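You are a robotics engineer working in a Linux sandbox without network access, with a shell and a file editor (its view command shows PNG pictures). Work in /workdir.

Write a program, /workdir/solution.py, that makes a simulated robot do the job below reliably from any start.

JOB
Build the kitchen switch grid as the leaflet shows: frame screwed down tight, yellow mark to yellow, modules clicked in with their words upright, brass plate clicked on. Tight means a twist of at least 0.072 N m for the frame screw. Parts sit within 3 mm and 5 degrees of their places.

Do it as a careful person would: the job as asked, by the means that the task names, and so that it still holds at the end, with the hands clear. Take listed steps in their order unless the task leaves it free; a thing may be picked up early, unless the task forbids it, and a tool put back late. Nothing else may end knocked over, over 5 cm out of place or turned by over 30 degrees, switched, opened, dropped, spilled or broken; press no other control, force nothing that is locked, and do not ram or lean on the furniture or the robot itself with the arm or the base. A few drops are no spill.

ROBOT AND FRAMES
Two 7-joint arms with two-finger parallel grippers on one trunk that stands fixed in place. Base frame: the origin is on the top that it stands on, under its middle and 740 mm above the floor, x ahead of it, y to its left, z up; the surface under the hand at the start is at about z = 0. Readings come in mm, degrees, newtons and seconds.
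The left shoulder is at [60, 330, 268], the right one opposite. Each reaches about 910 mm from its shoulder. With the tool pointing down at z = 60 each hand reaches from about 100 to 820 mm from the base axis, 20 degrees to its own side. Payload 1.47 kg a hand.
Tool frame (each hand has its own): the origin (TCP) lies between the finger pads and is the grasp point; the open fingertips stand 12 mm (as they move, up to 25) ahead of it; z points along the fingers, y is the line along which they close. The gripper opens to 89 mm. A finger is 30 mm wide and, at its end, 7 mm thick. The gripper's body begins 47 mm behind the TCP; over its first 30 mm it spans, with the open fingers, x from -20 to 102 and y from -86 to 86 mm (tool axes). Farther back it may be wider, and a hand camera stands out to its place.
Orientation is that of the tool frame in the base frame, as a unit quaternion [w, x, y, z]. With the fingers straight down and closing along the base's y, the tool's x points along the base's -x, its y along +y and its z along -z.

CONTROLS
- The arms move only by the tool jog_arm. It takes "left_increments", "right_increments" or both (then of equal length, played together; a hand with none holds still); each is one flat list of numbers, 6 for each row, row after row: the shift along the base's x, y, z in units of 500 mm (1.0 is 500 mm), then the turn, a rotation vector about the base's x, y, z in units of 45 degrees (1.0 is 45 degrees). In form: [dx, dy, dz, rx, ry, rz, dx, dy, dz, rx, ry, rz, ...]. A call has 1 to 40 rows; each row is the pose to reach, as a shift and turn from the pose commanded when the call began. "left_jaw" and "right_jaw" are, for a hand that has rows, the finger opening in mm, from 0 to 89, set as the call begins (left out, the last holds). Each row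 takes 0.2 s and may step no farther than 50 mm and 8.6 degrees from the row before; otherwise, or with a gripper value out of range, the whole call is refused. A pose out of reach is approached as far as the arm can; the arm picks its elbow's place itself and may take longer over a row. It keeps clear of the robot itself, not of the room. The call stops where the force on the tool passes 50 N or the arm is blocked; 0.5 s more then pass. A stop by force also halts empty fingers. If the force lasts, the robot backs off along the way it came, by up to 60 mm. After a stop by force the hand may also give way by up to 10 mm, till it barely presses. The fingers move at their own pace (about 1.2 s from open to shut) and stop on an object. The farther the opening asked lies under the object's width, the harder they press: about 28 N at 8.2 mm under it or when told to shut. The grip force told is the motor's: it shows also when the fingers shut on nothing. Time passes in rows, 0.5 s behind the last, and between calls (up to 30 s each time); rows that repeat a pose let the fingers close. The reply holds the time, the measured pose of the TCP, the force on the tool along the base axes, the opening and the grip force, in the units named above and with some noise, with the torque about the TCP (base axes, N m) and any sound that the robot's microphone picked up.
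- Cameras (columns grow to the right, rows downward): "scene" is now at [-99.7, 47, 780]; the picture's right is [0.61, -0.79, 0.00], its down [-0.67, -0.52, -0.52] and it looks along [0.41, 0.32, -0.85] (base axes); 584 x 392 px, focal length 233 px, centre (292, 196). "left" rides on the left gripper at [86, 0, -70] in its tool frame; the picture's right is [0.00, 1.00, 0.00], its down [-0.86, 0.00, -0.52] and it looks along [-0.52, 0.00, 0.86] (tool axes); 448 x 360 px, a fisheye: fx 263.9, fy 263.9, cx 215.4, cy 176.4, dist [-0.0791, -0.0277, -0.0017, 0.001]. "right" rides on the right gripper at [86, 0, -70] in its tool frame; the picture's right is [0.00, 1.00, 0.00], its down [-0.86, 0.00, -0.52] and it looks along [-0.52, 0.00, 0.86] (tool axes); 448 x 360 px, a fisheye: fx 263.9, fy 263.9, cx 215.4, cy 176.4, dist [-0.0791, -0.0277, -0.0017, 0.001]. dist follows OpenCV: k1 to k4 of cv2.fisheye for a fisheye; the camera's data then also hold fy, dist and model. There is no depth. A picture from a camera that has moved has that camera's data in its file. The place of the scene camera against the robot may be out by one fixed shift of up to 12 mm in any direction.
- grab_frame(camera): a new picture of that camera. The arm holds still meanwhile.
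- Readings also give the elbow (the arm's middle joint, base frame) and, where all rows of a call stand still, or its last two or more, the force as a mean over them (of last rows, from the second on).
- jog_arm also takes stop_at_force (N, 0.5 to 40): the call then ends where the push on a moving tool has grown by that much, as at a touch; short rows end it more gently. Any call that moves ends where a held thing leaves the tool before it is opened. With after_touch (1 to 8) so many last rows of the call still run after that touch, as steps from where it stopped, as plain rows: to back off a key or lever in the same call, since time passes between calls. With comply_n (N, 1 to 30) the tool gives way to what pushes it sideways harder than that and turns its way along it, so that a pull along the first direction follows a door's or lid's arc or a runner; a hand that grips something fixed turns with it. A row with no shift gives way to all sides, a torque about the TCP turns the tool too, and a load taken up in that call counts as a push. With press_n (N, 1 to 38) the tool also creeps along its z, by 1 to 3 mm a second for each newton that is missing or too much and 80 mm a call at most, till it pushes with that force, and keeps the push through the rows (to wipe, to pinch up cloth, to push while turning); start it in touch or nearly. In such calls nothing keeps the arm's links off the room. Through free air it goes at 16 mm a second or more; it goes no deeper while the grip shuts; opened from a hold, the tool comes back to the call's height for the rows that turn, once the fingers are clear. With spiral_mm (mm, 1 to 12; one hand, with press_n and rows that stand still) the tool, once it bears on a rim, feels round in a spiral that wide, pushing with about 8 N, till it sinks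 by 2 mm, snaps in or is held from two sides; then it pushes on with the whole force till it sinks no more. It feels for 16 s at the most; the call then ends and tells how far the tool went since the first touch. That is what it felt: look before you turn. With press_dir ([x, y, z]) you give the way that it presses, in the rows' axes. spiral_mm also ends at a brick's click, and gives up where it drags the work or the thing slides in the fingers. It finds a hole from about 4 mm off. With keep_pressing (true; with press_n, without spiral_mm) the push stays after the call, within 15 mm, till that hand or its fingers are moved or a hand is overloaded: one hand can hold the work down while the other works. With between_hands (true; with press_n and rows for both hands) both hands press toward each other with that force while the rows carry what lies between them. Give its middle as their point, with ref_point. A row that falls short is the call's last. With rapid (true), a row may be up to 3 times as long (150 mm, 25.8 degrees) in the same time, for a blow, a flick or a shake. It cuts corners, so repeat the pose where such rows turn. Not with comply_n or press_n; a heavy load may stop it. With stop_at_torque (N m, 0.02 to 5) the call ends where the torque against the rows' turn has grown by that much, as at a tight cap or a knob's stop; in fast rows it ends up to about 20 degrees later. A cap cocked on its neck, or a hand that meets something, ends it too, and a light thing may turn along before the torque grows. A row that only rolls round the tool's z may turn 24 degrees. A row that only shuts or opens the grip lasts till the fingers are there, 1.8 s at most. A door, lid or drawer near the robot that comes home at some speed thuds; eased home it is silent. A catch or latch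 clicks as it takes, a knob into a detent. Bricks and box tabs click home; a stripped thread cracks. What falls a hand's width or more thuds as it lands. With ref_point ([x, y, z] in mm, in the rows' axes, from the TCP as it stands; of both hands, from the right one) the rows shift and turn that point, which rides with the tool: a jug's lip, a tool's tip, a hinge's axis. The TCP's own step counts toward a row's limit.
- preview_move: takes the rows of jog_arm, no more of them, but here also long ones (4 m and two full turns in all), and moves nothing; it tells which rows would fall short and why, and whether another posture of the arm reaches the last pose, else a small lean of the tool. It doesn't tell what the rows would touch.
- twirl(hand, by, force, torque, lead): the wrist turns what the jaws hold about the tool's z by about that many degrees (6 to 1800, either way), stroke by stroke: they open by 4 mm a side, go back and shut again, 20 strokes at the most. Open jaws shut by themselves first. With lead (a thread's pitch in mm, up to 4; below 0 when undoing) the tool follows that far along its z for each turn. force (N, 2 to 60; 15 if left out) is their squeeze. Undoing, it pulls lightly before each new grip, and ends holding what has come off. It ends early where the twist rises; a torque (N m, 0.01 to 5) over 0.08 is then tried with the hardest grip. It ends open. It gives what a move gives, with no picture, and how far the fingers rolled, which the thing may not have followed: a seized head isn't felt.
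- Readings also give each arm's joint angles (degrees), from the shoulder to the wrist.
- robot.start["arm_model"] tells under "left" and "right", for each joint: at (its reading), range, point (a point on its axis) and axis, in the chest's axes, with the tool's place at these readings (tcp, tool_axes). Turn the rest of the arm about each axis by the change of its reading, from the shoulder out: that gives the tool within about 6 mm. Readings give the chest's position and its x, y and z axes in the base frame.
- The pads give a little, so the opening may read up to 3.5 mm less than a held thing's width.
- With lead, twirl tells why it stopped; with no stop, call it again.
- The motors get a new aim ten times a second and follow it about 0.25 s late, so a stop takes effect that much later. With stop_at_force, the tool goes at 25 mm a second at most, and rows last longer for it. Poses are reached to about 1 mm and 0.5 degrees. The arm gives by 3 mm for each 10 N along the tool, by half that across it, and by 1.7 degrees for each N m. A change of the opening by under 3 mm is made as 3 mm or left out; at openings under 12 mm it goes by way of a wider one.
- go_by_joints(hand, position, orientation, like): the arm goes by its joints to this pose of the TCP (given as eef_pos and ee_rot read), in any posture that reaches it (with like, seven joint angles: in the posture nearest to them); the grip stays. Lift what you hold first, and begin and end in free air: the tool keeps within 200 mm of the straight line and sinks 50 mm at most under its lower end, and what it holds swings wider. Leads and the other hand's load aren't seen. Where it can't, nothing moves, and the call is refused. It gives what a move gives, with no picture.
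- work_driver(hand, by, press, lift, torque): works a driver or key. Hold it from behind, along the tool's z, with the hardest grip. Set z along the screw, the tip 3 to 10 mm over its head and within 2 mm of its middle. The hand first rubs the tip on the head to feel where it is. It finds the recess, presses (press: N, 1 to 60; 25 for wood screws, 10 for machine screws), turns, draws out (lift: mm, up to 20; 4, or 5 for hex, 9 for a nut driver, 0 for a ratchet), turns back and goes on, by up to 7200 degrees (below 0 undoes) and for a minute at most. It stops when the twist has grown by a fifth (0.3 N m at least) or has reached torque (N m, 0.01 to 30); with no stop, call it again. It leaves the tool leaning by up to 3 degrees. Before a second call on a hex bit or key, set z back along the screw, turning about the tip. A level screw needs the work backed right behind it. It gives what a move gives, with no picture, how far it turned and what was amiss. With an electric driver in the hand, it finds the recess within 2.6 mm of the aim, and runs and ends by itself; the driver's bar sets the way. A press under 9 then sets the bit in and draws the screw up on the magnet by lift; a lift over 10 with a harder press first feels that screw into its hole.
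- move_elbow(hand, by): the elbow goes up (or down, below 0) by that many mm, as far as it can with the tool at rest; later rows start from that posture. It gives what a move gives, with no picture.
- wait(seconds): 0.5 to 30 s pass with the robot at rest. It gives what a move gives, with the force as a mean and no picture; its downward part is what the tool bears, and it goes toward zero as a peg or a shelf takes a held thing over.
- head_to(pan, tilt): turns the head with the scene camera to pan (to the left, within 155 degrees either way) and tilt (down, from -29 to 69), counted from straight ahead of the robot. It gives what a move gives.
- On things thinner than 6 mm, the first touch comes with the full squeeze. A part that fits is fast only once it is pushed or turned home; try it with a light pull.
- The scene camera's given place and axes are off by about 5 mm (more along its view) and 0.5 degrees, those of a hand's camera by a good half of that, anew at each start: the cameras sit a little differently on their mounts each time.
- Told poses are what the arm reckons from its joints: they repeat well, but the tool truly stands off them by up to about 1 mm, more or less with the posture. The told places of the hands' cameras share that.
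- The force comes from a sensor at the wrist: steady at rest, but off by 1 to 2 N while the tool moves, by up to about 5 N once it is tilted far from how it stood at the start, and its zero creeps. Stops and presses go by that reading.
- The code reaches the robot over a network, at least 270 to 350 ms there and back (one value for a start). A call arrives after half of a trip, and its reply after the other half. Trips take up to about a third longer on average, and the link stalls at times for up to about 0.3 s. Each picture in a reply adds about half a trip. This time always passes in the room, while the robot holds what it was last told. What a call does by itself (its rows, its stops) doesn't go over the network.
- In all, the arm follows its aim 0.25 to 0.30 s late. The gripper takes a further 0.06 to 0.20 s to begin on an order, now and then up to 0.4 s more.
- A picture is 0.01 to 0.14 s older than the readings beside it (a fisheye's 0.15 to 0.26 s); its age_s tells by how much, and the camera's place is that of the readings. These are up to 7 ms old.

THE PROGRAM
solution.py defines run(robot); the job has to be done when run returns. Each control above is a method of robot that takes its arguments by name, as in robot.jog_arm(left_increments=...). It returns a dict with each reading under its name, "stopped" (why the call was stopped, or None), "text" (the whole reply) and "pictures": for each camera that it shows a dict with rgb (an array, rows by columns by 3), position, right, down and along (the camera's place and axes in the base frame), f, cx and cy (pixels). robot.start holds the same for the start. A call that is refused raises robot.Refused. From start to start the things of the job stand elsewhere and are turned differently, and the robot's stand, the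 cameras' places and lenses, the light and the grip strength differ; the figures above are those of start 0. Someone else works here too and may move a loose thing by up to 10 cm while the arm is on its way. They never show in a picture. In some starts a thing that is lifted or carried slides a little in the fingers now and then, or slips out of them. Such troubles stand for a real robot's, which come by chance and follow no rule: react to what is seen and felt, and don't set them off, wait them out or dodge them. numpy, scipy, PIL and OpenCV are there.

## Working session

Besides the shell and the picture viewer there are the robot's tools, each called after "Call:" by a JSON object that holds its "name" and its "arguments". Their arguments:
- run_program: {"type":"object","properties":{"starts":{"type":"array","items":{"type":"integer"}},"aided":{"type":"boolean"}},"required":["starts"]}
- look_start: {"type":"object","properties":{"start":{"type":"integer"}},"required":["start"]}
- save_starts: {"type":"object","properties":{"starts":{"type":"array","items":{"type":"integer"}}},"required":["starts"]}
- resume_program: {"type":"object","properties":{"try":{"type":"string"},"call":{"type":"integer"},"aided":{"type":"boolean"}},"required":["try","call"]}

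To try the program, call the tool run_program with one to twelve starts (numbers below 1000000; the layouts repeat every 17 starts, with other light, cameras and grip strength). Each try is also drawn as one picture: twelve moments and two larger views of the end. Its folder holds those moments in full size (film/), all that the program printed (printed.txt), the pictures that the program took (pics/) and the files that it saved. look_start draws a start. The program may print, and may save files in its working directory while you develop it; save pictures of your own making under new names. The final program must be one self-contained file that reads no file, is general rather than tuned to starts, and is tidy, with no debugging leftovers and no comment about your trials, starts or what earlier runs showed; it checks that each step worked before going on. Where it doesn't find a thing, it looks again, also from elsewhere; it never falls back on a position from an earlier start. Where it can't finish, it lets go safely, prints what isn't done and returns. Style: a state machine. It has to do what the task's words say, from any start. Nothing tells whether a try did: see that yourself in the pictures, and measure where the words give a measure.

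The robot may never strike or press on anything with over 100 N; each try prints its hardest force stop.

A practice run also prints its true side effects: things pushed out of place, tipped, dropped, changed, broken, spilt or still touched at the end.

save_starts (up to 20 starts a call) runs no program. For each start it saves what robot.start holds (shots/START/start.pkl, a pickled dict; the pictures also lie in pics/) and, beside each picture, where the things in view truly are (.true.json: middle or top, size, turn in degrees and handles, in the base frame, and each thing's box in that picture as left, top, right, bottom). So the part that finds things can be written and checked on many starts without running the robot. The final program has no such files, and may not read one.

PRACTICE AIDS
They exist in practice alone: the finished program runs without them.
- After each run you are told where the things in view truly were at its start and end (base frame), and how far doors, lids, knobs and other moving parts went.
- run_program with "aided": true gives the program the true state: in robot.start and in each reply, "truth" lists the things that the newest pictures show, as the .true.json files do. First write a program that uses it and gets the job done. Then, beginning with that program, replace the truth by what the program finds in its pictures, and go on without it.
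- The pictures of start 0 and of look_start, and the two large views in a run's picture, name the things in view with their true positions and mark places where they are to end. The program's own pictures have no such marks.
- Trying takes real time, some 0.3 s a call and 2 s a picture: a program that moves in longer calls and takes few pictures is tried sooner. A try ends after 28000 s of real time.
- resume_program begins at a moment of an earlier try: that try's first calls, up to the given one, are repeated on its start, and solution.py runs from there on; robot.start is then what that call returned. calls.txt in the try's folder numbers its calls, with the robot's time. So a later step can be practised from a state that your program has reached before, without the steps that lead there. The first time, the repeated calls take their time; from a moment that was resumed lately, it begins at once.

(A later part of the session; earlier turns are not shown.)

```bash
cd /workdir; cat src/s50_bench.py
```

```text
# ---------------------------------------------------------------- finding and measuring things

LOOKS = np.array([0, 60, -60, 110, -110, 180])    # the headings from which a hand looks at the table


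def tint(log_rgb):
    return log_rgb @ np.array([(1 / 3, 1, 0), (1 / 3, -1, 1), (1 / 3, 0, -1)], np.float32)


def closeness(log_rgb, colour):
    return np.exp(-(((tint(log_rgb) - colour[0]) / colour[1]) ** 2).sum(-1)).astype(np.float32)


def best_views(views, point, count):
    """The nearest views that show the point."""
    showing = [view for view in views if view.sees(point[None])[0]]
    return sorted(showing, key=lambda view: np.linalg.norm(view.eye - point))[:count]


def yellowness(views, T, point):
    """How much yellower a thing is at a point than at the opposite one: above 0 at its yellow mark."""
    yellow = []
    for side in (T, T @ turn(Z, 180)):
        spots = apply(side, [np.add(point, (x, y, 0)) for x in range(-26, 27, 4) for y in (-3, 0, 3)])
        tones = [np.log(sample(view.image, view.project(spots[view.sees(spots)])))
                 for view in best_views(views, apply(side, point), 3)]
        yellow.append(np.median(tint(np.concatenate(tones))[:, 2]) if tones else None)
    return 0.0 if None in yellow else yellow[0] - yellow[1]


def word_below(module, view, T):
    """Above 0 if a module's word is upright: the print is then at the lower end and the boss at the upper."""
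    def patch(xs, ys):
        return sample(view.image, view.project(apply(T, [[(x, y, 12.5) for x in xs] for y in ys])))

    ink, boss = [], []
    raised = span(-3, 3, 0.5) - 1.5 * np.sign(apply(inverse(T), view.eye)[0])
    for end in (-1, 1):
        row = patch(span(-7, 7, 0.35), end * span(9.5, 12.5, 0.5)).mean((0, 2))
        ink.append(np.median(np.abs(2 * row[3:-3] - row[6:] - row[:-6])) + 0.05)
        boss.append(np.median(tint(np.log(patch(raised, end * span(5.5, 7, 0.5)))), (0, 1)))
    return np.log(ink[0] / ink[1]) + (boss[1] - boss[0]) @ module.boss


def red_ends(views, T):
    """From 0 to 1: how clearly the driver's handle shows red at an end and not in its middle."""
    points = apply(T, np.outer([108, 116, 150, 165, 194, 199], Z))
    reds = [tint(np.log(sample(view.image, view.project(points))))[:, 1].reshape(3, 2).mean(1)
            for view in views if view.sees(points).all()]
    return np.interp(max((max(red[::2]) - red[1] for red in reds), default=1), (0.15, 0.35), (0, 1))


def screw_likeness(table, yaws):
    """For each yaw, how well a lying screw fits each place of a map: it is bluer than wood, and its head glints."""
    usual = cv2.medianBlur(np.uint8(np.clip(128 + 100 * table.colour, 0, 255)), int(17 / table.cell) | 1)
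    detail = table.colour - (np.float32(usual) - 128) / 100
    light, blue = detail.mean(2), np.maximum(detail[..., 2] - detail[..., 0], 0)
    steel = np.tanh(np.hypot(blue / 0.13, np.maximum(light / 0.8, -light / 1.3)))
    glint = np.tanh(np.maximum(light, 0) / 0.5) * np.tanh(blue / 0.05)
    xs = table.cell * span(-(25 // table.cell), 25 // table.cell, 1)
    grid = np.dstack(np.meshgrid(xs, xs)) @ table.axes[:, :2].T
    likes = []
    for yaw in yaws:
        along, across, _ = turn(Z, yaw)[:3, :3].T
        x, y, head = grid @ along, grid @ across, np.linalg.norm(grid - 10.2 * along - 4.2 * table.slant, axis=2)
        body = np.maximum(3.8 - head, 2 - np.hypot(x - np.clip(x, -10, 8), y))
        window = np.hypot((x - 1) / 25, y / 10) < 1
        window = window / window.sum()
        match = spread = norm = 0
        for seen, depth, weight in ((steel, body, 1), (glint, 2.6 - head, 0.5)):
            wanted = np.tanh(depth / (0.8 + table.cell / 2))
            wanted -= (wanted * window).sum()
            match += weight * cv2.filter2D(seen, -1, wanted * window)
            spread += weight * (cv2.filter2D(seen ** 2, -1, window) - cv2.filter2D(seen, -1, window) ** 2)
            norm += weight * (wanted ** 2 * window).sum()
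        if table.cell < 1:    # from close by, what does not glint anywhere is rather a shadow
            match *= 0.6 + 0.4 * np.tanh(cv2.dilate(glint, np.uint8(body > 0)) / 0.1)
        likes.append(np.float32(match / np.sqrt(norm * (spread + 0.02))))
    return np.array(likes)


def lying_poses(kind, views, point, radius, floors):
    """How a thing may lie whose patch of colour is near the point, as (likeness, pose, rest)."""
    results = []
    for floor, (rank, rest) in itertools.product(floors, enumerate(kind.rests)):
        middle = apply(rest.pose, (0, 0, kind.middle))
        poses = [flat(*point[:2], yaw, floor) @ shift(-middle[0], -middle[1]) @ rest.pose
                 for yaw in range(0, rest.period, 4 if kind.size > 60 else 12)]
        like, T = search(kind.shape, views, poses, radius, 3, freedoms(4, 4, 0.3, 0, 0, 6, axes=rest.pose[:3, :3].T))
        results.append((like - 0.06 * (rank > 0), T, rest))
        leaning = fit(kind.shape, views, T, freedoms(5, 5, 8, 6, 6, 6), (8, 6, 4, 3, 2, 1.5))
        if np.hypot(*turn_between(T, leaning)[:2]) > 4:
            results.append((likeness(kind.shape, views, leaning)[0] - 0.06 * (rank > 0) - 0.12, leaning, rest))
    return results


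def eye_on(point, distance, yaw, tilt):
    """The tool pose from which the hand's camera looks at a point."""
    T = down((0, 0, 0), yaw, tilt)
    return pose(point - apply(T @ CAMERA, (0, 0, distance))) @ T


class Bench:
    """What is known about the table and the things on it, and the ways to look at them."""

    def __init__(self, rig, things):
        self.rig, self.room, self.things = rig, rig.room, things
        self.box = self.leaflet = self.frame = None
        self.block = Thing('block', BLOCK, WOOD)
        foot = [slab(66, 36, 0, 24), slab(36, 66, 0, 24), slab(55, 55, 0, 24), ((-100, -25, 0), (0, 25, 50))]
        for hand in HANDS:
            self.room.put(hand + ' foot', pose(rig.arms[hand].foot), foot)
        self.room.put('post', pose(), [slab(42, 42, 0, 40)])

    def snap(self, camera):
        return View(self.rig, camera, self.rig.call('grab_frame', camera=camera)['pictures'][camera])

    def look(self, point, distance, tilt=-28, yaws=LOOKS, hands=None):
        """A list with one picture of the point, or an empty one if no hand gets there."""
        for hand in hands or self.rig.nearer_first(point):
            try:
                self.rig.reach(hand, [[eye_on(point, distance, yaw, tilt)] for yaw in yaws], 89, gap=25)
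            except Refusal:
                continue
            if self.rig.width(hand) < 80:
                self.rig.jaws(hand, 89)
            return [self.snap(hand)]
        return []

    # -- the fixed things

    def set_box(self, T):
        self.box = flat(*T[:2, 3], heading(T[:3, 0]), np.clip(T[2, 3], -1, 1))
        self.room.put('box', self.box, [BOARD] + BOX_BODY)
        self.room.put('bolts', self.box, BOLTS)

    def set_leaflet(self, T):
        self.leaflet = T
        self.room.put('leaflet', T @ LEAFLET_SLOPE, [((-220, -5, -120), (220, 315, 5))])
        wall = max(apply(inverse(self.box), T[:3, 3])[1] + 235, 420)
        self.room.put('wall', self.box, [((-1500, wall, 0), (1500, wall + 400, 1500))])

    def spot_box(self, view):
        """Find the box and the leaflet behind it in a picture of the head camera."""
        along = view.pose[:3, 2]
        middle = view.eye - along * view.eye[2] / along[2]
        like, T = search(BOX, [view], [flat(*middle[:2], yaw) for yaw in range(0, 360, 10)], 200, 8,
                         freedoms(8, 8, 5, 0, 0, 5), 8)
        if like < 0.36:
            return False
        self.set_box(T)
        poses = [self.box @ flat(130, 200, yaw) for yaw in range(-12, 13, 3)]
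        like, T = search(LEAFLET, [view], poses, 150, 10, freedoms(10, 10, 0, 0, 0, 3))
        self.set_leaflet(T)
        return like > 0.2

    def calibrate(self, views):
        """Find how the hand cameras sit on their mounts, from pictures of the box and the open fingers."""
        def place(x):
            for hand, twist in zip(HANDS, x[4:].reshape(2, 6)):
                self.rig.mounts[hand] = nudge(twist * (2, 2, 3, 0.2, 0.2, 0.2))
            return [box @ nudge(x[:4] @ freedoms(10, 10, 0.4, 0, 0, 3))] * len(views) \
                + [view.tools[view.camera] for view in views]

        def fingers(*_):
            return OPEN_FINGERS.marks[:, :3], OPEN_FINGERS.marks[:, 3:]

        near = best_views(views, apply(self.box, (0, 0, 40)), 6)
        box = search(BOX, near, [flat(*self.box[:2, 3], heading(self.box[:3, 0]) + yaw) for yaw in (0, 180)],
                     24, 4, LEVEL)[1]
        if yellowness(views, box, BOX_MARK) < 0:
            box = box @ turn(Z, 180)
        box = adjust([(view, BOX.edges) for view in views] + [(view, fingers) for view in views],
                     place, 16, (14, 10, 6, 4, 2.5, 1.5, 1.5))[0]
        if likeness(BOX, near, box)[0] < 0.5:
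            raise Trouble('the box does not show where it was expected')
        self.set_box(box)

    # -- the loose things

    def lay(self, thing, T, rest=None):
        thing.pose, thing.rest, thing.last = T, rest, apply(T, (0, 0, thing.kind.middle))
        self.room.put(thing.name, T, thing.kind.bulk)
        if thing.kind in PANELS and thing.home is None and T[2, 3] > 25:
            self.room.put(thing.name + ' rest', flat(*T[:2, 3], heading(T[:3, 0])), BATTENS)

    def forget(self, thing):
        thing.pose = None
        self.room.drop(thing.name)

    def sweep(self, offset=0):
        """Pictures of the whole table; an offset gives others than the first time."""
        views = []
        for column, x in enumerate((-290, -80, 130, 340)):
            for y in (-210, -30, 150)[::1 if column % 2 else -1]:
                point = apply(self.box, (x + offset, y - abs(offset) / 2, 0))
                views += self.look(point, 310, yaws=LOOKS + offset)
        return views

    def chart(self, views, level, floors=(), around=None, size=170):
        T, halves = (self.box @ shift(50, -30), (540, 350)) if around is None else (shift(*around[:2]), (size, size))
        return TableMap(views, self.room, floors, T @ shift(z=level), *halves, 1.5 if level < 5 else 3)

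    @staticmethod
    def floors(thing):
        return [name for name in FLOORS if not name.startswith(thing.name)]

    def vacant(self, thing, table):
        """Where on a map a thing may lie; the bare table is likelier than the top of something."""
        gaps = [self.room.distance(table.points + (height - thing.kind.level) * Z, (thing.name + ' rest',))
                for height in (3, thing.kind.level)]
        return (np.min(gaps, 0) > 2) * (table.weight > 0.02) * np.where(table.floor, 0.85, 1)

    def lying_screws(self, thing, tables, step, where=1):
        """The places where a screw shows best on some maps of one patch, as (likeness, pose, rest)."""
        table, rest, yaws = tables[-1], SCREW.rests[0], range(0, 360, step)
        likes = np.mean([screw_likeness(each, yaws) for each in tables], 0)
        middle = apply(rest.pose, (0, 0, SCREW.middle))
        return [(like, flat(*table.points[i][:2], yaws[likes[:, i[0], i[1]].argmax()], table.floor[i])
                 @ shift(-middle[0]) @ rest.pose, rest)
                for like, i in table.peaks(likes.max(0) * self.vacant(thing, table) * where, 6, 20)]

    def settle(self, thing, views, point, radius):
        """How a thing lies near a point, on the table or on whatever else is there; gives (likeness, pose, rest)."""
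        kind = thing.kind
        if kind is SCREW:
            middle = shift(*point[:2], SCREW.level)
            tables = [TableMap([view], self.room, FLOORS, middle, 36, 36, 0.75) for view in views]
            near = np.linalg.norm((tables[0].points - point)[..., :2], axis=2) < 16
            return self.lying_screws(thing, tables, 5, near)[0]
        around = point + kind.spot * np.array([0 * X, X, -X, Y, -Y])
        floors = [self.room.height(around, names) for names in (self.floors(thing), ['box'])]
        sight = (views[0].eye - point) / (views[0].eye - point)[2]
        results = [(*self.weigh(thing, views, like, T, sight), rest)
                   for like, T, rest in lying_poses(kind, views, point, radius, np.unique(np.round(floors)))]
        if kind.falls and thing.home is not None and max(result[0] for result in results) < kind.sure + 0.25:
            like, T = search(kind.shape, views, self.propped(thing, point, sight), max(radius, 20), 5,
                             freedoms(5, 5, 10, 8, 8, 5), 16, wider=(10, 8, 6))
            results.append((*self.weigh(thing, views, like - 0.08, T, sight), kind.rests[-1]))
        return max(results, key=lambda result: result[0])

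    def weigh(self, thing, views, like, T, sight):
        """Raise a pose out of the table along the line of sight; doubt it in the board or on another of its kind."""
        if thing.kind is DRIVER:
            like *= 0.3 + 0.7 * red_ends(views, T)
        sunk = max(0.0, -apply(T, thing.kind.shape.marks[:, :3])[:, 2].min())
        T = pose(sunk * sight) @ T
        in_board = apply(inverse(self.box) @ T, thing.kind.shape.marks[:, :3])
        in_board = np.minimum(in_board - BOARD[0], BOARD[1] - in_board).min(1).max()
        taken = any(other is not thing and other.kind is thing.kind and other.pose is not None
                    and np.linalg.norm(other.last - apply(T, (0, 0, thing.kind.middle))) < 18 for other in self.things)
        return like * (not taken) * np.interp(max(sunk / 3, in_board), (3, 12), (1, 0)), T

    def propped(self, thing, point, sight):
        """The poses of a large thing that has fallen onto or against something and shows at the point."""
        kind, poses = thing.kind, []
        hull = [p for low, high in kind.bulk
                for p in itertools.product(*(np.linspace(a, b, 2 + int(b - a) // 16) for a, b in zip(low, high)))]
        for fall in kind.falls:
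            T = pose(point) @ fall @ shift(z=-kind.middle)
            points = apply(T, hull)
            lifts = [(self.room.height(points, self.floors(thing) + self.built()) - points[:, 2]).max()]
            if kind is DRIVER and T[2, 2] > STEEP:
                lifts.append(23 - T[2, 3])    # its tip stands in the box, through a window
            poses += [pose(lift * sight) @ T for lift in lifts]
        return poses

    def candidates(self, thing, views, table):
        """Likely poses of a thing, the best first, as (score, pose, rest)."""
        kind, found = thing.kind, []
        if kind is SCREW:
            return [entry for entry in self.lying_screws(thing, [table], 15) if entry[0] > 0.6 * kind.sure]
        alike, size = closeness(table.colour, thing.colour) * self.vacant(thing, table), kind.spot / table.cell
        peaks = table.peaks(blur(alike, 0.6 * size) - blur(alike, 1.8 * size), 4, 2.5 * kind.spot + 10)
        for merit, i in peaks:
            near = best_views(views, table.points[i], 3)
            if near and merit > max(0.1, 0.35 * peaks[0][0]):
                like, T, rest = self.settle(thing, near, table.points[i], max(7, 0.8 * kind.spot))
                if kind is FRAME and yellowness(views, T, FRAME_MARK) < 0:
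                    T = T @ turn(Z, 180)
                if like > 0.5 * kind.sure:
                    found.append((merit * min(like, 2 * kind.sure), T, rest))
        return sorted(found, key=lambda entry: -entry[0])

    def survey(self, views):
        """Note where all things lie, the large and the plainly coloured ones first."""
        self.set_leaflet(search(LEAFLET, best_views(views, apply(self.leaflet, (0, 10, 15)), 5) or views,
                                [self.leaflet], 20, 5, freedoms(5, 5, 0, 0, 0, 1))[1])
        tables = {}
        for thing in sorted(self.things + [self.block],
                            key=lambda thing: (-thing.kind.spot, thing.colour in (WHITE, BEIGE))):
            level = thing.kind.level
            if level not in tables:
                tables[level] = self.chart(views, level)
            for _, T, rest in self.candidates(thing, views, tables[level])[:1]:
                self.lay(thing, T, rest)

    def confirm(self, thing, views, strict=True):
        """Measure a lying thing anew from close by; tells whether it is still about there."""
        before = thing.pose
        self.forget(thing)
        like, T, rest = self.settle(thing, views, thing.last, 9) if views else (0, None, None)
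        if like < thing.kind.sure * (1 if strict else 0.7):
            return False
        if rest.period == 180 and apart(T, before)[1] > 90:
            T = T @ turn(Z, 180)
        if thing.kind is FRAME and yellowness(views, T, FRAME_MARK) < -0.2:
            T = T @ turn(Z, 180)
        self.lay(thing, T, rest)
        return True

    def find(self, thing):
        """Look for a thing: around where it was last, from two sides, then twice over the whole table.

        What shows at a doubted place is passed over till the last look.
        """
        searches, more = [(None, 0), (None, 70)], 80 * (thing.kind is DRIVER)    # it falls far, or stands up high
        if thing.last is not None and not thing.doubted(thing.last):
            searches = [(thing.last * (1, 1, 0), 0), (thing.last * (1, 1, 0), 120)] + searches
        for count, (around, offset) in enumerate(searches, 1):
            views = self.sweep(offset) if around is None else self.look(around, 300 + more, yaws=LOOKS + offset)
            table = self.chart(views, thing.kind.level, self.floors(thing), around, 170 + more)
            found = [(T, rest) for _, T, rest in self.candidates(thing, views, table)
                     if count == len(searches) or not thing.doubted(apply(T, (0, 0, thing.kind.middle)))]
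            for T, rest in found[:3]:
                self.lay(thing, T, rest)
                distance = min(240, 130 + 1.5 * thing.kind.size)
                close = self.look(thing.last, distance, -10) or self.look(thing.last, 260, 0)
                if self.confirm(thing, close):
                    self.review(thing, close + best_views(views, thing.last, 1))
                    return
        raise Trouble(f'the {thing.name} is nowhere to be seen')

    def review(self, fallen, views):
        """Note anew how the small things lie that a fallen one may have knocked."""
        for thing in self.things + [self.block]:
            if thing is not fallen and thing.kind in (MODULE, BLOCK) and thing.rest and thing.pose is not None \
                    and np.linalg.norm(thing.last - fallen.last) < 60 + fallen.kind.size:
                known = thing.pose, thing.rest
                if not self.confirm(thing, views):
                    found = self.candidates(thing, views, self.chart(views, thing.kind.level, (), thing.last, 100))
                    self.lay(thing, *(found[0][1:] if found else known))

    def see_seated(self, thing, hand):
        """Check from above that the frame or the plate is at its seat; gives its pose."""
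        seat = self.seats(thing.kind, thing.seat)[0]
        for look in (lambda: [self.snap(hand)], lambda: self.look(seat[:3, 3], 240, -10, (90, -90, 45, -45))):
            views = look()
            T = fit(thing.kind.shape, views, seat, freedoms(2, 2, 1, 1, 1, 1), (6, 3, 2, 1.5)) if views else seat
            if likeness(thing.kind.shape, views, T)[0] > thing.kind.sure and np.less(apart(T, seat), (3.5, 2)).all():
                return flat(*T[:2, 3], heading(T[:3, 0]), seat[2, 3])
        raise Trouble(f'the {thing.name} does not sit in its place')

    # -- held things

    def built(self):
        """The names of what belongs to the assembly."""
        return ['box', 'bolts'] + [thing.name for thing in self.things if thing.pose is not None and thing.rest is None]

    def seats(self, kind, seat):
        """The poses in which a thing of this kind is at its seat."""
        base = self.box @ shift(z=FRAME_HEIGHT) if self.frame is None else self.frame
        yaws = {FRAME: (0,), MODULE: (0,), PLATE: (0, 180)}.get(kind, range(0, 360, 30))
        return [base @ flat(*seat[:2], yaw, seat[2]) for yaw in yaws]

    def assembly(self):
        """The edges of what has been built so far, and their pose."""
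        if self.frame is None:
            return BOX, self.box
        modules = [thing for thing in self.things if thing.kind is MODULE]
        solids = [(np.add(low, thing.seat), np.add(high, thing.seat))
                  for thing in modules if thing.done for low, high in MODULE.bulk[1:3]]
        lines = outline(-73, 73, -73, 73, 0) + box_lines(solids) \
            + windows(10.8, 18.3, 0, [thing.seat[:2] for thing in modules if not thing.done])
        holes = [(*thing.seat, 2.5) for thing in self.things if thing.kind is SCREW and not thing.done]
        return Shape(4, lines, holes, solids=solids), self.frame

    def measure_held(self, thing, views, over_assembly):
        """Measure how a thing lies in the hand, whose own picture comes first.

        Each arm's reckoning is a little off.  Gives, for each view, the pose that takes true places
        to the places as that arm reckons them; without the assembly to go by, the holder's count as true.
        """
        kind, tool = thing.kind, views[0].tools[thing.hand]
        pivot = tool @ shift(z=finger_reach(thing.grip.width) - 5)
        held = inverse(pivot) @ tool @ thing.in_hand
        shape, base = self.assembly()
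        free = freedoms(1.5, 0.3, 1.5, 1.5 if kind.spot > 30 else 0.4, 2, 0.4)

        def refine(slide):
            T = pivot @ nudge(slide) @ held
            sights = [(view, kind.shape.edges) for view in views]
            sights += [(view.hide(T, kind.bulk), shape.edges) for view in views if over_assembly]

            def errors(x):
                twists = x[6:].reshape(-1, 6) * (1, 1, 0.7, 0.1, 0.1, 0.25)
                return [pose(T[:3, 3]) @ nudge(twist * (over_assembly or i > 0)) @ pose(-T[:3, 3])
                        for i, twist in enumerate(twists)]

            def place(x):
                offs = errors(x)
                true = inverse(offs[0]) @ pivot @ nudge(slide + x[:6] @ free) @ held
                return [off @ true for off in offs] + [off @ base for off in offs if over_assembly]

            poses = adjust(sights, place, 6 + 6 * len(views), (4, 3, 2, 1.5, 1.5))
            return max(likeness(kind.shape, [view], T)[0] for view, T in zip(views, poses)) \
                + np.mean([likeness(kind.shape, [view], T)[0] for view, T in zip(views, poses)]), poses

        like, poses = refine(np.zeros(6))
        if kind is not SCREW or over_assembly and thing.misses:    # a screw is too small to be sought without need
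            pitches = span(-14, 14, 2) if kind.spot > 15 else span(-24, 24, 6)
            T = search(kind.shape, views, [pivot @ turn(Y, pitch) @ held for pitch in pitches], 9, 1.5,
                       freedoms(2, 1, 2, 0.5, 4, 0.5, axes=held[:3, :3].T), plane=(tool[:3, 0], tool[:3, 2]))[1]
            slid = inverse(pivot) @ T @ inverse(held)
            other = refine(np.array([slid[0, 3], 0, slid[2, 3], 0, turn_between(pose(), slid)[1], 0]))
            if other[0] > like + 0.2:
                like, poses = other
        if like < 0.5 * kind.sure and kind is not SCREW:
            raise Trouble(f'the {thing.name} does not show in the {thing.hand} hand')
        thing.in_hand = inverse(tool) @ poses[0]
        return [T @ inverse(base) for T in poses[len(views):]] if over_assembly else \
            [T @ inverse(poses[0]) for T in poses]
```

```bash
cd /workdir; cat src/s60_hands.py
```

```text
# ---------------------------------------------------------------- picking up, passing and putting down

RAKE = 60.0        # how far a thing that is hemmed in gets pushed
HOVER = 75.0       # how far back along the fingers a hand stands to look before it takes a thing
MEETINGS = [(x, y, z, yaw) for z in (150, 200, 260) for yaw in (0, 25, -25, 50, -50)
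            for x, y in ((280, 0), (360, 0), (300, 100), (300, -100), (220, 0), (190, 0), (240, 70), (240, -70))]


def approach(tool):
    return [tool @ shift(z=-back) for back in (HOVER, 25, 0)]


def homes(tool):
    """The poses in which a tool is back in its place, the nearest first."""
    centre = apply(tool.home, DRIVER_CENTRE)
    offsets = [0 * X] + [radius * turn(Z, way)[:3, 0] for radius in (15, 30) for way in range(0, 360, 45)]
    return [pose(centre + offset) @ turn(Z, yaw) @ pose(-centre) @ tool.home
            for yaw in (0, 15, -15) for offset in offsets]


def pushes(point, level, push):
    """Runs of shut fingers that come down to a level at about this point and then make a level push."""
    tool, side = point * (1, 1, 0) + (level + finger_reach(0)) * Z, np.cross(Z, unit(push))
    starts = [down(tool + aside * side, heading(push) + yaw)
              for aside in (0, 5, -5, 10, -10, 13, -13) for yaw in (90, -90, 0, 180) if abs(aside) < 6 or yaw % 180]
    return [[shift(z=60) @ T, T, pose(push / 2) @ T, pose(push) @ T] for T in starts]


def hands_gap(tool, opening, other_tool, other_opening):
    """The gap between two hands; their bodies and cameras get a wider berth than their fingers."""
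    (a, ra), (b, rb) = ((apply(T, balls[:, :3]), balls[:, 3] + 7 * (balls[:, 3] > 13))
                        for T, balls in ((tool, hand_balls(opening)), (other_tool, hand_balls(other_opening))))
    return ball_gap(a, ra, b, rb)


class Hands:
    """Plans and makes the grips that bring a thing from the table into the hand that fits it."""

    def __init__(self, rig, bench):
        self.rig, self.bench = rig, bench

    # -- planning

    def options(self, thing, T, grips, hands=HANDS):
        """The grips that a hand can make on a thing at pose T, the easiest first: (hand, grip, postures)."""
        found = []
        for hand, opening in itertools.product(hands, sorted({grip.opening for grip in grips})):
            group = [grip for grip in grips if grip.opening == opening]
            runs, worths = self.rig.postures(hand, [approach(T @ grip.tool) for grip in group], opening,
                                             (thing.name, thing.name + ' rest'), gap=1.0, loaded=False)
            stretch = abs(np.linalg.norm(T[:3, 3] - self.rig.arms[hand].foot) - 380) / 100
            found += [(grip.cost + stretch + max(0, 14 - worth), hand, grip, run)
                      for grip, run, worth in zip(group, runs, worths) if worth > 0]
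        return [entry[1:] for entry in sorted(found, key=lambda entry: entry[0])]

    def can_fit(self, thing, hand, grip):
        for place in SCREW_SEATS if thing.kind is DRIVER else [thing.seat]:
            runs = [[shift(z=z) @ seat @ grip.tool for z in (80, -12)] for seat in self.bench.seats(thing.kind, place)]
            if self.rig.postures(hand, runs, grip.width, self.bench.built() + [thing.name], loaded=False)[1].max() <= 0:
                return False
        return True

    def can_put_back(self, tool, hand, grip):
        runs = [approach(T @ grip.tool) for T in homes(tool)]
        return self.rig.postures(hand, runs, grip.opening, (tool.name,), gap=1.0, loaded=False)[1].max() > 3

    def meeting(self, thing, giver, tool, width, takes):
        """How the other hand can take over from this grip: (its grip, the postures of both), or None."""
        rig, taker, balls = self.rig, OTHER[giver], filling(thing.kind.bulk)
        for take in takes:
            if min(hands_gap(tool, width, take.tool, opening) for opening in (take.width, take.opening)) < 0.5:
                continue
            up, across = -unit(tool[:3, 2] + take.tool[:3, 2]), unit(tool[:3, 2] - take.tool[:3, 2])
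            level = turn(Z, 180 * (giver == 'left')) @ pose(axes=[np.cross(across, up), across, up]) \
                @ pose(-(tool[:3, 3] + take.tool[:3, 3]) / 2)
            poses, risks = [], []
            for x, y, z, yaw in MEETINGS:
                T = flat(x, y, yaw, z) @ level
                centres = apply(T, balls[:, :3])
                if (np.minimum(rig.room.distance(centres, (thing.name,)), centres[:, 2]) - balls[:, 3]).min() > 45:
                    poses.append(T)
                    below = np.array([x, y, 15.0])
                    risks.append(max(0, 50 - rig.room.distance(below, (thing.name,))) / 30 + z / 100
                                 + 12 * over_pit(self.bench.box, below))
            gives, worth = rig.postures(giver, [approach(T @ tool)[::-2] for T in poses], width, gap=25, loaded=False)
            comes, more = rig.postures(taker, [approach(T @ take.tool)[::2] for T in poses], take.opening, gap=25)
            worth = np.minimum(np.minimum(worth, more), 12)
            for i in np.argsort(risks - worth, kind='stable')[:15]:    # low and over the bare table, if it may be
                if worth[i] > 0 and rig.arm_gap(taker, comes[i, 0], gives[i, 0], take.opening)[0] > SELF_GAP:
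                    return take, gives[i], comes[i]
        return None

    def takes(self, thing, hand, use):
        """The grips by which this hand may take the thing over, to 'fit' it or to 'pass' it back to the table."""
        if use == 'pass':
            return sorted((grip for grip in thing.kind.rests[0].grips if grip.use == 'pass'),
                          key=lambda grip: (not self.can_put_back(thing, hand, grip), grip.cost))
        return [grip for grip in thing.kind.holds if self.can_fit(thing, hand, grip)]

    def leads_on(self, thing, hand, grip):
        """Whether the job can go on from this grip without putting the thing down again."""
        if thing.done:
            return self.can_put_back(thing, hand, grip)
        if grip.use == 'fit':
            return self.can_fit(thing, hand, grip)
        return grip.use == 'pass' and bool(
            self.meeting(thing, hand, grip.tool, grip.width, self.takes(thing, OTHER[hand], 'fit')))

    def ranked(self, thing):
        """Grips on a lying thing, first the untried ones that lead on: (hand, grip, postures, whether it leads on)."""
        later, last = [], []
        for hand, grip, run in self.options(thing, thing.pose, thing.rest.grips):
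            if any(tried[:2] == (hand, grip) and np.linalg.norm(tried[2] - thing.last) < 12 for tried in thing.failed):
                last.append((hand, grip, run, False))
            elif self.leads_on(thing, hand, grip):
                yield hand, grip, run, True
            else:
                later.append((hand, grip, run, False))
        yield from later + last

    def free_poses(self, thing, rest):
        """Poses on the bare table where there is room around the thing and both hands reach it."""
        points = apply(self.bench.box, list(itertools.product(span(-300, 400, 25), span(-240, 120, 24), [10])))
        feet = np.array([np.linalg.norm(points - arm.foot, axis=1) for arm in self.rig.arms.values()])
        merit = np.min([self.rig.room.distance(points, (thing.name,)) - thing.kind.size, (feet.min(0) - 200) / 1.5,
                        (np.linalg.norm(points, axis=1) - 120) / 1.5, (700 - feet.max(0)) / 1.5], 0)
        merit[np.linalg.norm((points - thing.last)[:, :2], axis=1) < 30] = -999    # there it lay badly
        middle, poses = apply(rest.pose, (0, 0, thing.kind.middle)), []
        for _ in range(8):
            spot = points[merit.argmax()]
            merit[np.linalg.norm(points - spot, axis=1) < 45] = -999
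            poses += [flat(*spot[:2], yaw) @ shift(-middle[0], -middle[1]) @ rest.pose
                      for yaw in (0, 45, -45, 90, -90, 135, -135, 180)]
        return poses

    # -- doing

    def hold(self, thing, hand, grip):
        thing.hand, thing.grip, thing.in_hand, thing.misses = hand, grip, inverse(grip.tool), 0
        balls = filling(thing.kind.bulk)
        self.rig.load[hand] = np.c_[apply(thing.in_hand, balls[:, :3]), balls[:, 3]]
        self.rig.pit[hand] = self.bench.box if thing.kind is SCREW else None
        self.bench.forget(thing)

    def holds(self, thing):
        return thing.hand is not None and self.rig.width(thing.hand) > max(2.0, thing.grip.width - 8)

    def check_hold(self, thing):
        if not self.holds(thing):
            raise Trouble(f'the {thing.name} has slipped out of the fingers')

    def let_go(self, thing, opening=None):
        hand, thing.hand = thing.hand, None
        thing.last = apply(self.rig.tool(hand) @ thing.in_hand, (0, 0, thing.kind.middle))
        self.rig.load[hand] = self.rig.pit[hand] = None
        self.rig.jaws(hand, opening or thing.grip.opening)

    def withdraw(self, hand, by=HOVER):
        self.rig.move(hand, self.rig.tool(hand) @ shift(z=-by), 20)

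    def close_on(self, thing, hand, grip, tries=1):
        """Shut the fingers; tells whether they hold the thing as planned, and not just somehow.

        Too wide or too narrow a hold tells that they are in too far or not far enough.
        """
        for left in reversed(range(tries)):
            width = self.rig.jaws(hand, 0)
            if abs(width - grip.width) < thing.kind.slack:
                return True
            if thing.hand is None and any(low < width < high for low, high in thing.kind.girths):
                return False
            self.rig.jaws(hand, grip.opening)
            if left:
                self.rig.touch(hand, self.rig.tool(hand) @ shift(z=2.5 * np.sign(grip.width - width)), 4)
        self.withdraw(hand)
        raise Trouble(f'the fingers close to {width:.1f} mm on the {thing.name}')

    def hover(self, thing):
        """Bring a hand over a lying thing, ready for the best grip that it can get to."""
        for hand, grip, run, leads_on in itertools.islice(self.ranked(thing), 8):
            try:
                self.rig.travel(hand, run, grip.opening)
            except Refusal:
                continue
            self.rig.jaws(hand, grip.opening)
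            if self.rig.allows(hand, thing.pose @ grip.tool):
                return hand, grip, leads_on
            thing.failed += ((hand, grip, thing.last),)
        raise HemmedIn(f'no hand gets at the {thing.name}')

    def pick(self, thing):
        rig, views = self.rig, []
        thing.tries += (thing.last,)
        for _ in range(4):
            hand, grip, leads_on = self.hover(thing)
            planned = thing.pose
            views = views * (thing.kind in (SCREW, DRIVER)) + [self.bench.snap(hand)]    # one view may mislead on these
            if not self.bench.confirm(thing, views, strict=thing.tries_at(thing.last) < 2):
                raise Trouble(f'the {thing.name} is not where it was')
            if grip in thing.rest.grips and np.less(apart(planned, thing.pose), (20, 20)).all() \
                    and self.options(thing, thing.pose, [grip], (hand,)):
                break
        else:
            raise Trouble(f'the {thing.name} looks different each time')
        goal = thing.pose @ grip.tool
        thing.failed += ((hand, grip, thing.last),)
        if apart(planned, thing.pose)[0] > 3:
            rig.move(hand, goal @ shift(z=-HOVER))
        rig.move(hand, goal @ shift(z=-35))
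        if thing.kind is SCREW:
            rig.touch(hand, goal @ shift(z=-8))
            rig.touch(hand, goal @ shift(z=3), 2, 1)
        else:
            rig.touch(hand, goal)
        if rig.over(hand, goal) > 4:
            self.withdraw(hand)
            raise Trouble(f'the fingers land on something at the {thing.name}')
        leads_on &= self.close_on(thing, hand, grip)
        thing.home = thing.pose if thing.home is None else thing.home
        thing.tries = thing.failed = ()
        axis, tip = thing.pose[:3, 2], apply(inverse(self.bench.box), thing.pose[:3, 3])
        self.hold(thing, hand, grip if leads_on else replace(grip, use='shift', width=min(grip.width, rig.width(hand))))
        if thing.kind is DRIVER and axis[2] > STEEP and np.abs(tip[:2]).max() < 70:    # it may stick in a window
            rig.touch(hand, pose(85 * axis) @ goal, 15, 5)
            goal = rig.tool(hand)
        rig.move(hand, shift(z=25) @ goal @ shift(z=-45), 15)

    def hand_over(self, thing):
        """Pass a thing that was picked up on to the hand that fits it, or back again."""
        rig, bench, giver, taker = self.rig, self.bench, thing.hand, OTHER[thing.hand]
        takes = self.takes(thing, taker, 'pass' if thing.grip.use == 'fit' else 'fit')
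        plan = self.meeting(thing, giver, inverse(thing.in_hand), thing.grip.width, takes)
        if not plan:
            raise Askew(f'the hands cannot pass the {thing.name}')
        take, gives, comes = plan
        rig.jaws(taker, take.opening)
        rig.travel(giver, gives)
        rig.travel(taker, comes, together=True)
        self.check_hold(thing)
        off = bench.measure_held(thing, [bench.snap(giver), bench.snap(taker)], False)[1]
        if hands_gap(inverse(thing.in_hand), thing.grip.width, take.tool, take.width) < -1:
            raise Askew(f'the {thing.name} has slid in the fingers')
        goal = off @ rig.tool(giver) @ thing.in_hand @ take.tool
        rig.move(taker, goal @ shift(z=10 - HOVER))
        if rig.touch(taker, goal, 4, 4):
            rig.jog(taker, rig.tool(taker) @ shift(z=-2))
        if apart(goal, rig.tool(taker))[0] > 5:
            self.withdraw(taker)
            raise Trouble(f'the fingers meet something at the {thing.name}')
        self.close_on(thing, taker, take, tries=3)
        self.let_go(thing)
        self.hold(thing, taker, take)
        self.withdraw(giver)

    def put_down(self, thing, poses, rest):
        """Set a held thing down at the first of these poses that the hand reaches, and look how it lies."""
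        rig, hand = self.rig, thing.hand
        tools = [T @ inverse(thing.in_hand) for T in poses]
        i = rig.reach(hand, [[shift(z=25) @ T @ shift(z=-45), shift(z=15) @ T] for T in tools], thing.grip.opening,
                      (thing.name + ' rest',), gap=1.0)
        rig.move(hand, shift(z=15) @ tools[i])
        rig.touch(hand, shift(z=-6) @ tools[i], 2.5, 1.5)
        self.let_go(thing)
        self.bench.lay(thing, poses[i], rest)
        self.withdraw(hand)
        self.bench.confirm(thing, [self.bench.snap(hand)])

    def lower(self, thing):
        """Let a held thing down onto whatever is under it."""
        hand = thing.hand
        self.rig.touch(hand, shift(z=-self.rig.tool(hand)[2, 3]) @ self.rig.tool(hand), 3, 5)
        self.let_go(thing)
        self.withdraw(hand)

    def set_aside(self, thing):
        """Put a held thing down where it is easy to take."""
        rest = thing.rest
        if thing.kind is DRIVER:
            if thing.grip.use == 'fit':
                self.hand_over(thing)
        elif thing.grip.use == 'fit' or thing.kind in PANELS:
            rest = Rest(shift(z=-np.min(thing.kind.bulk, (0, 1))[2]), 360, [])
        poses = self.free_poses(thing, rest)
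        if thing.kind in PANELS:
            poses = [thing.home @ turn(Z, yaw) for yaw in range(0, 360, 90)] + poses
        self.put_down(thing, poses, rest)

    def rakes(self, thing, on_top):
        """For the freest ways out of where a thing lies: the runs of shut fingers from behind it or on top of it."""
        balls, room = filling(thing.kind.bulk), self.rig.room
        centres, radii = apply(thing.pose, balls[:, :3]), balls[:, 3]
        floor = room.height(thing.last, FLOORS)
        level = min((centres[:, 2] + radii).max(), thing.last[2] + 20) if on_top else floor + 1
        ways = np.array([(self.bench.box @ turn(Z, yaw))[:3, 0] for yaw in range(0, 360, 15)])
        paths = centres + np.outer(RAKE * span(0.2, 1, 0.2), ways).reshape(5, -1, 1, 3)
        gaps = (room.distance(paths, (thing.name,), floor + 3) - radii).min(2)
        for i in np.argsort(-np.minimum(gaps, 30).sum(0), kind='stable')[:16]:
            if gaps[:, i].min() > -3:
                in_line = np.abs((centres - thing.last) @ np.cross(Z, ways[i])) < 15 + radii
                back = 0 if on_top else 19 + (radii - (centres - thing.last) @ ways[i])[in_line].max()
                yield pushes(thing.last - back * ways[i], level, (back + RAKE) * ways[i])

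    def ready_to_push(self, thing, choices):
        """Bring shut fingers over the start of the first run that a hand can make; gives the hand, start and end."""
        rig = self.rig
        for runs, hand in ((runs, hand) for runs in choices for hand in rig.nearer_first(thing.last)):
            if rig.postures(hand, runs, 0, (thing.name,), gap=1.0)[1].max() > 0:
                rig.jaws(hand, 0)
                _, start, _, end = runs[rig.reach(hand, runs, 0, (thing.name,), gap=1.0)]
                rig.move(hand, shift(z=30) @ start)
                return hand, start, end
        raise Trouble(f'no hand can push the {thing.name}')

    def rake(self, thing):
        """Push or drag a small thing that the fingers cannot get round out into the open."""
        rig, on_top = self.rig, thing.tries_at(thing.last) >= 6
        choices = itertools.chain(self.rakes(thing, on_top), self.rakes(thing, not on_top))
        hand, start, end = self.ready_to_push(thing, choices)
        rig.touch(hand, shift(z=-15) @ start, 2, 1.5)
        rig.jog(hand, shift(z=rig.over(hand, end)) @ end, 4, press_n=2, stop_at_force=10)
        rig.ease(hand)
        self.withdraw(hand, 60)

    def push_off(self, panel):
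        """Push a leaning panel by its raised edge till it slides off what it leans on."""
        way = unit(panel.pose[:3, 2] * (1, 1, 0))
        back = 19 + ((panel.last - apply(panel.pose, panel.kind.shape.marks[:, :3])) @ way).max()
        level = self.rig.room.height(panel.last - np.outer(span(0, back, 1), way), self.bench.floors(panel)).max()
        hand, start, end = self.ready_to_push(panel, [pushes(panel.last - back * way, level + 1.5, 38 * way)])
        if not self.rig.touch(hand, start):
            self.rig.touch(hand, end, 12)
        self.withdraw(hand, 60)
```

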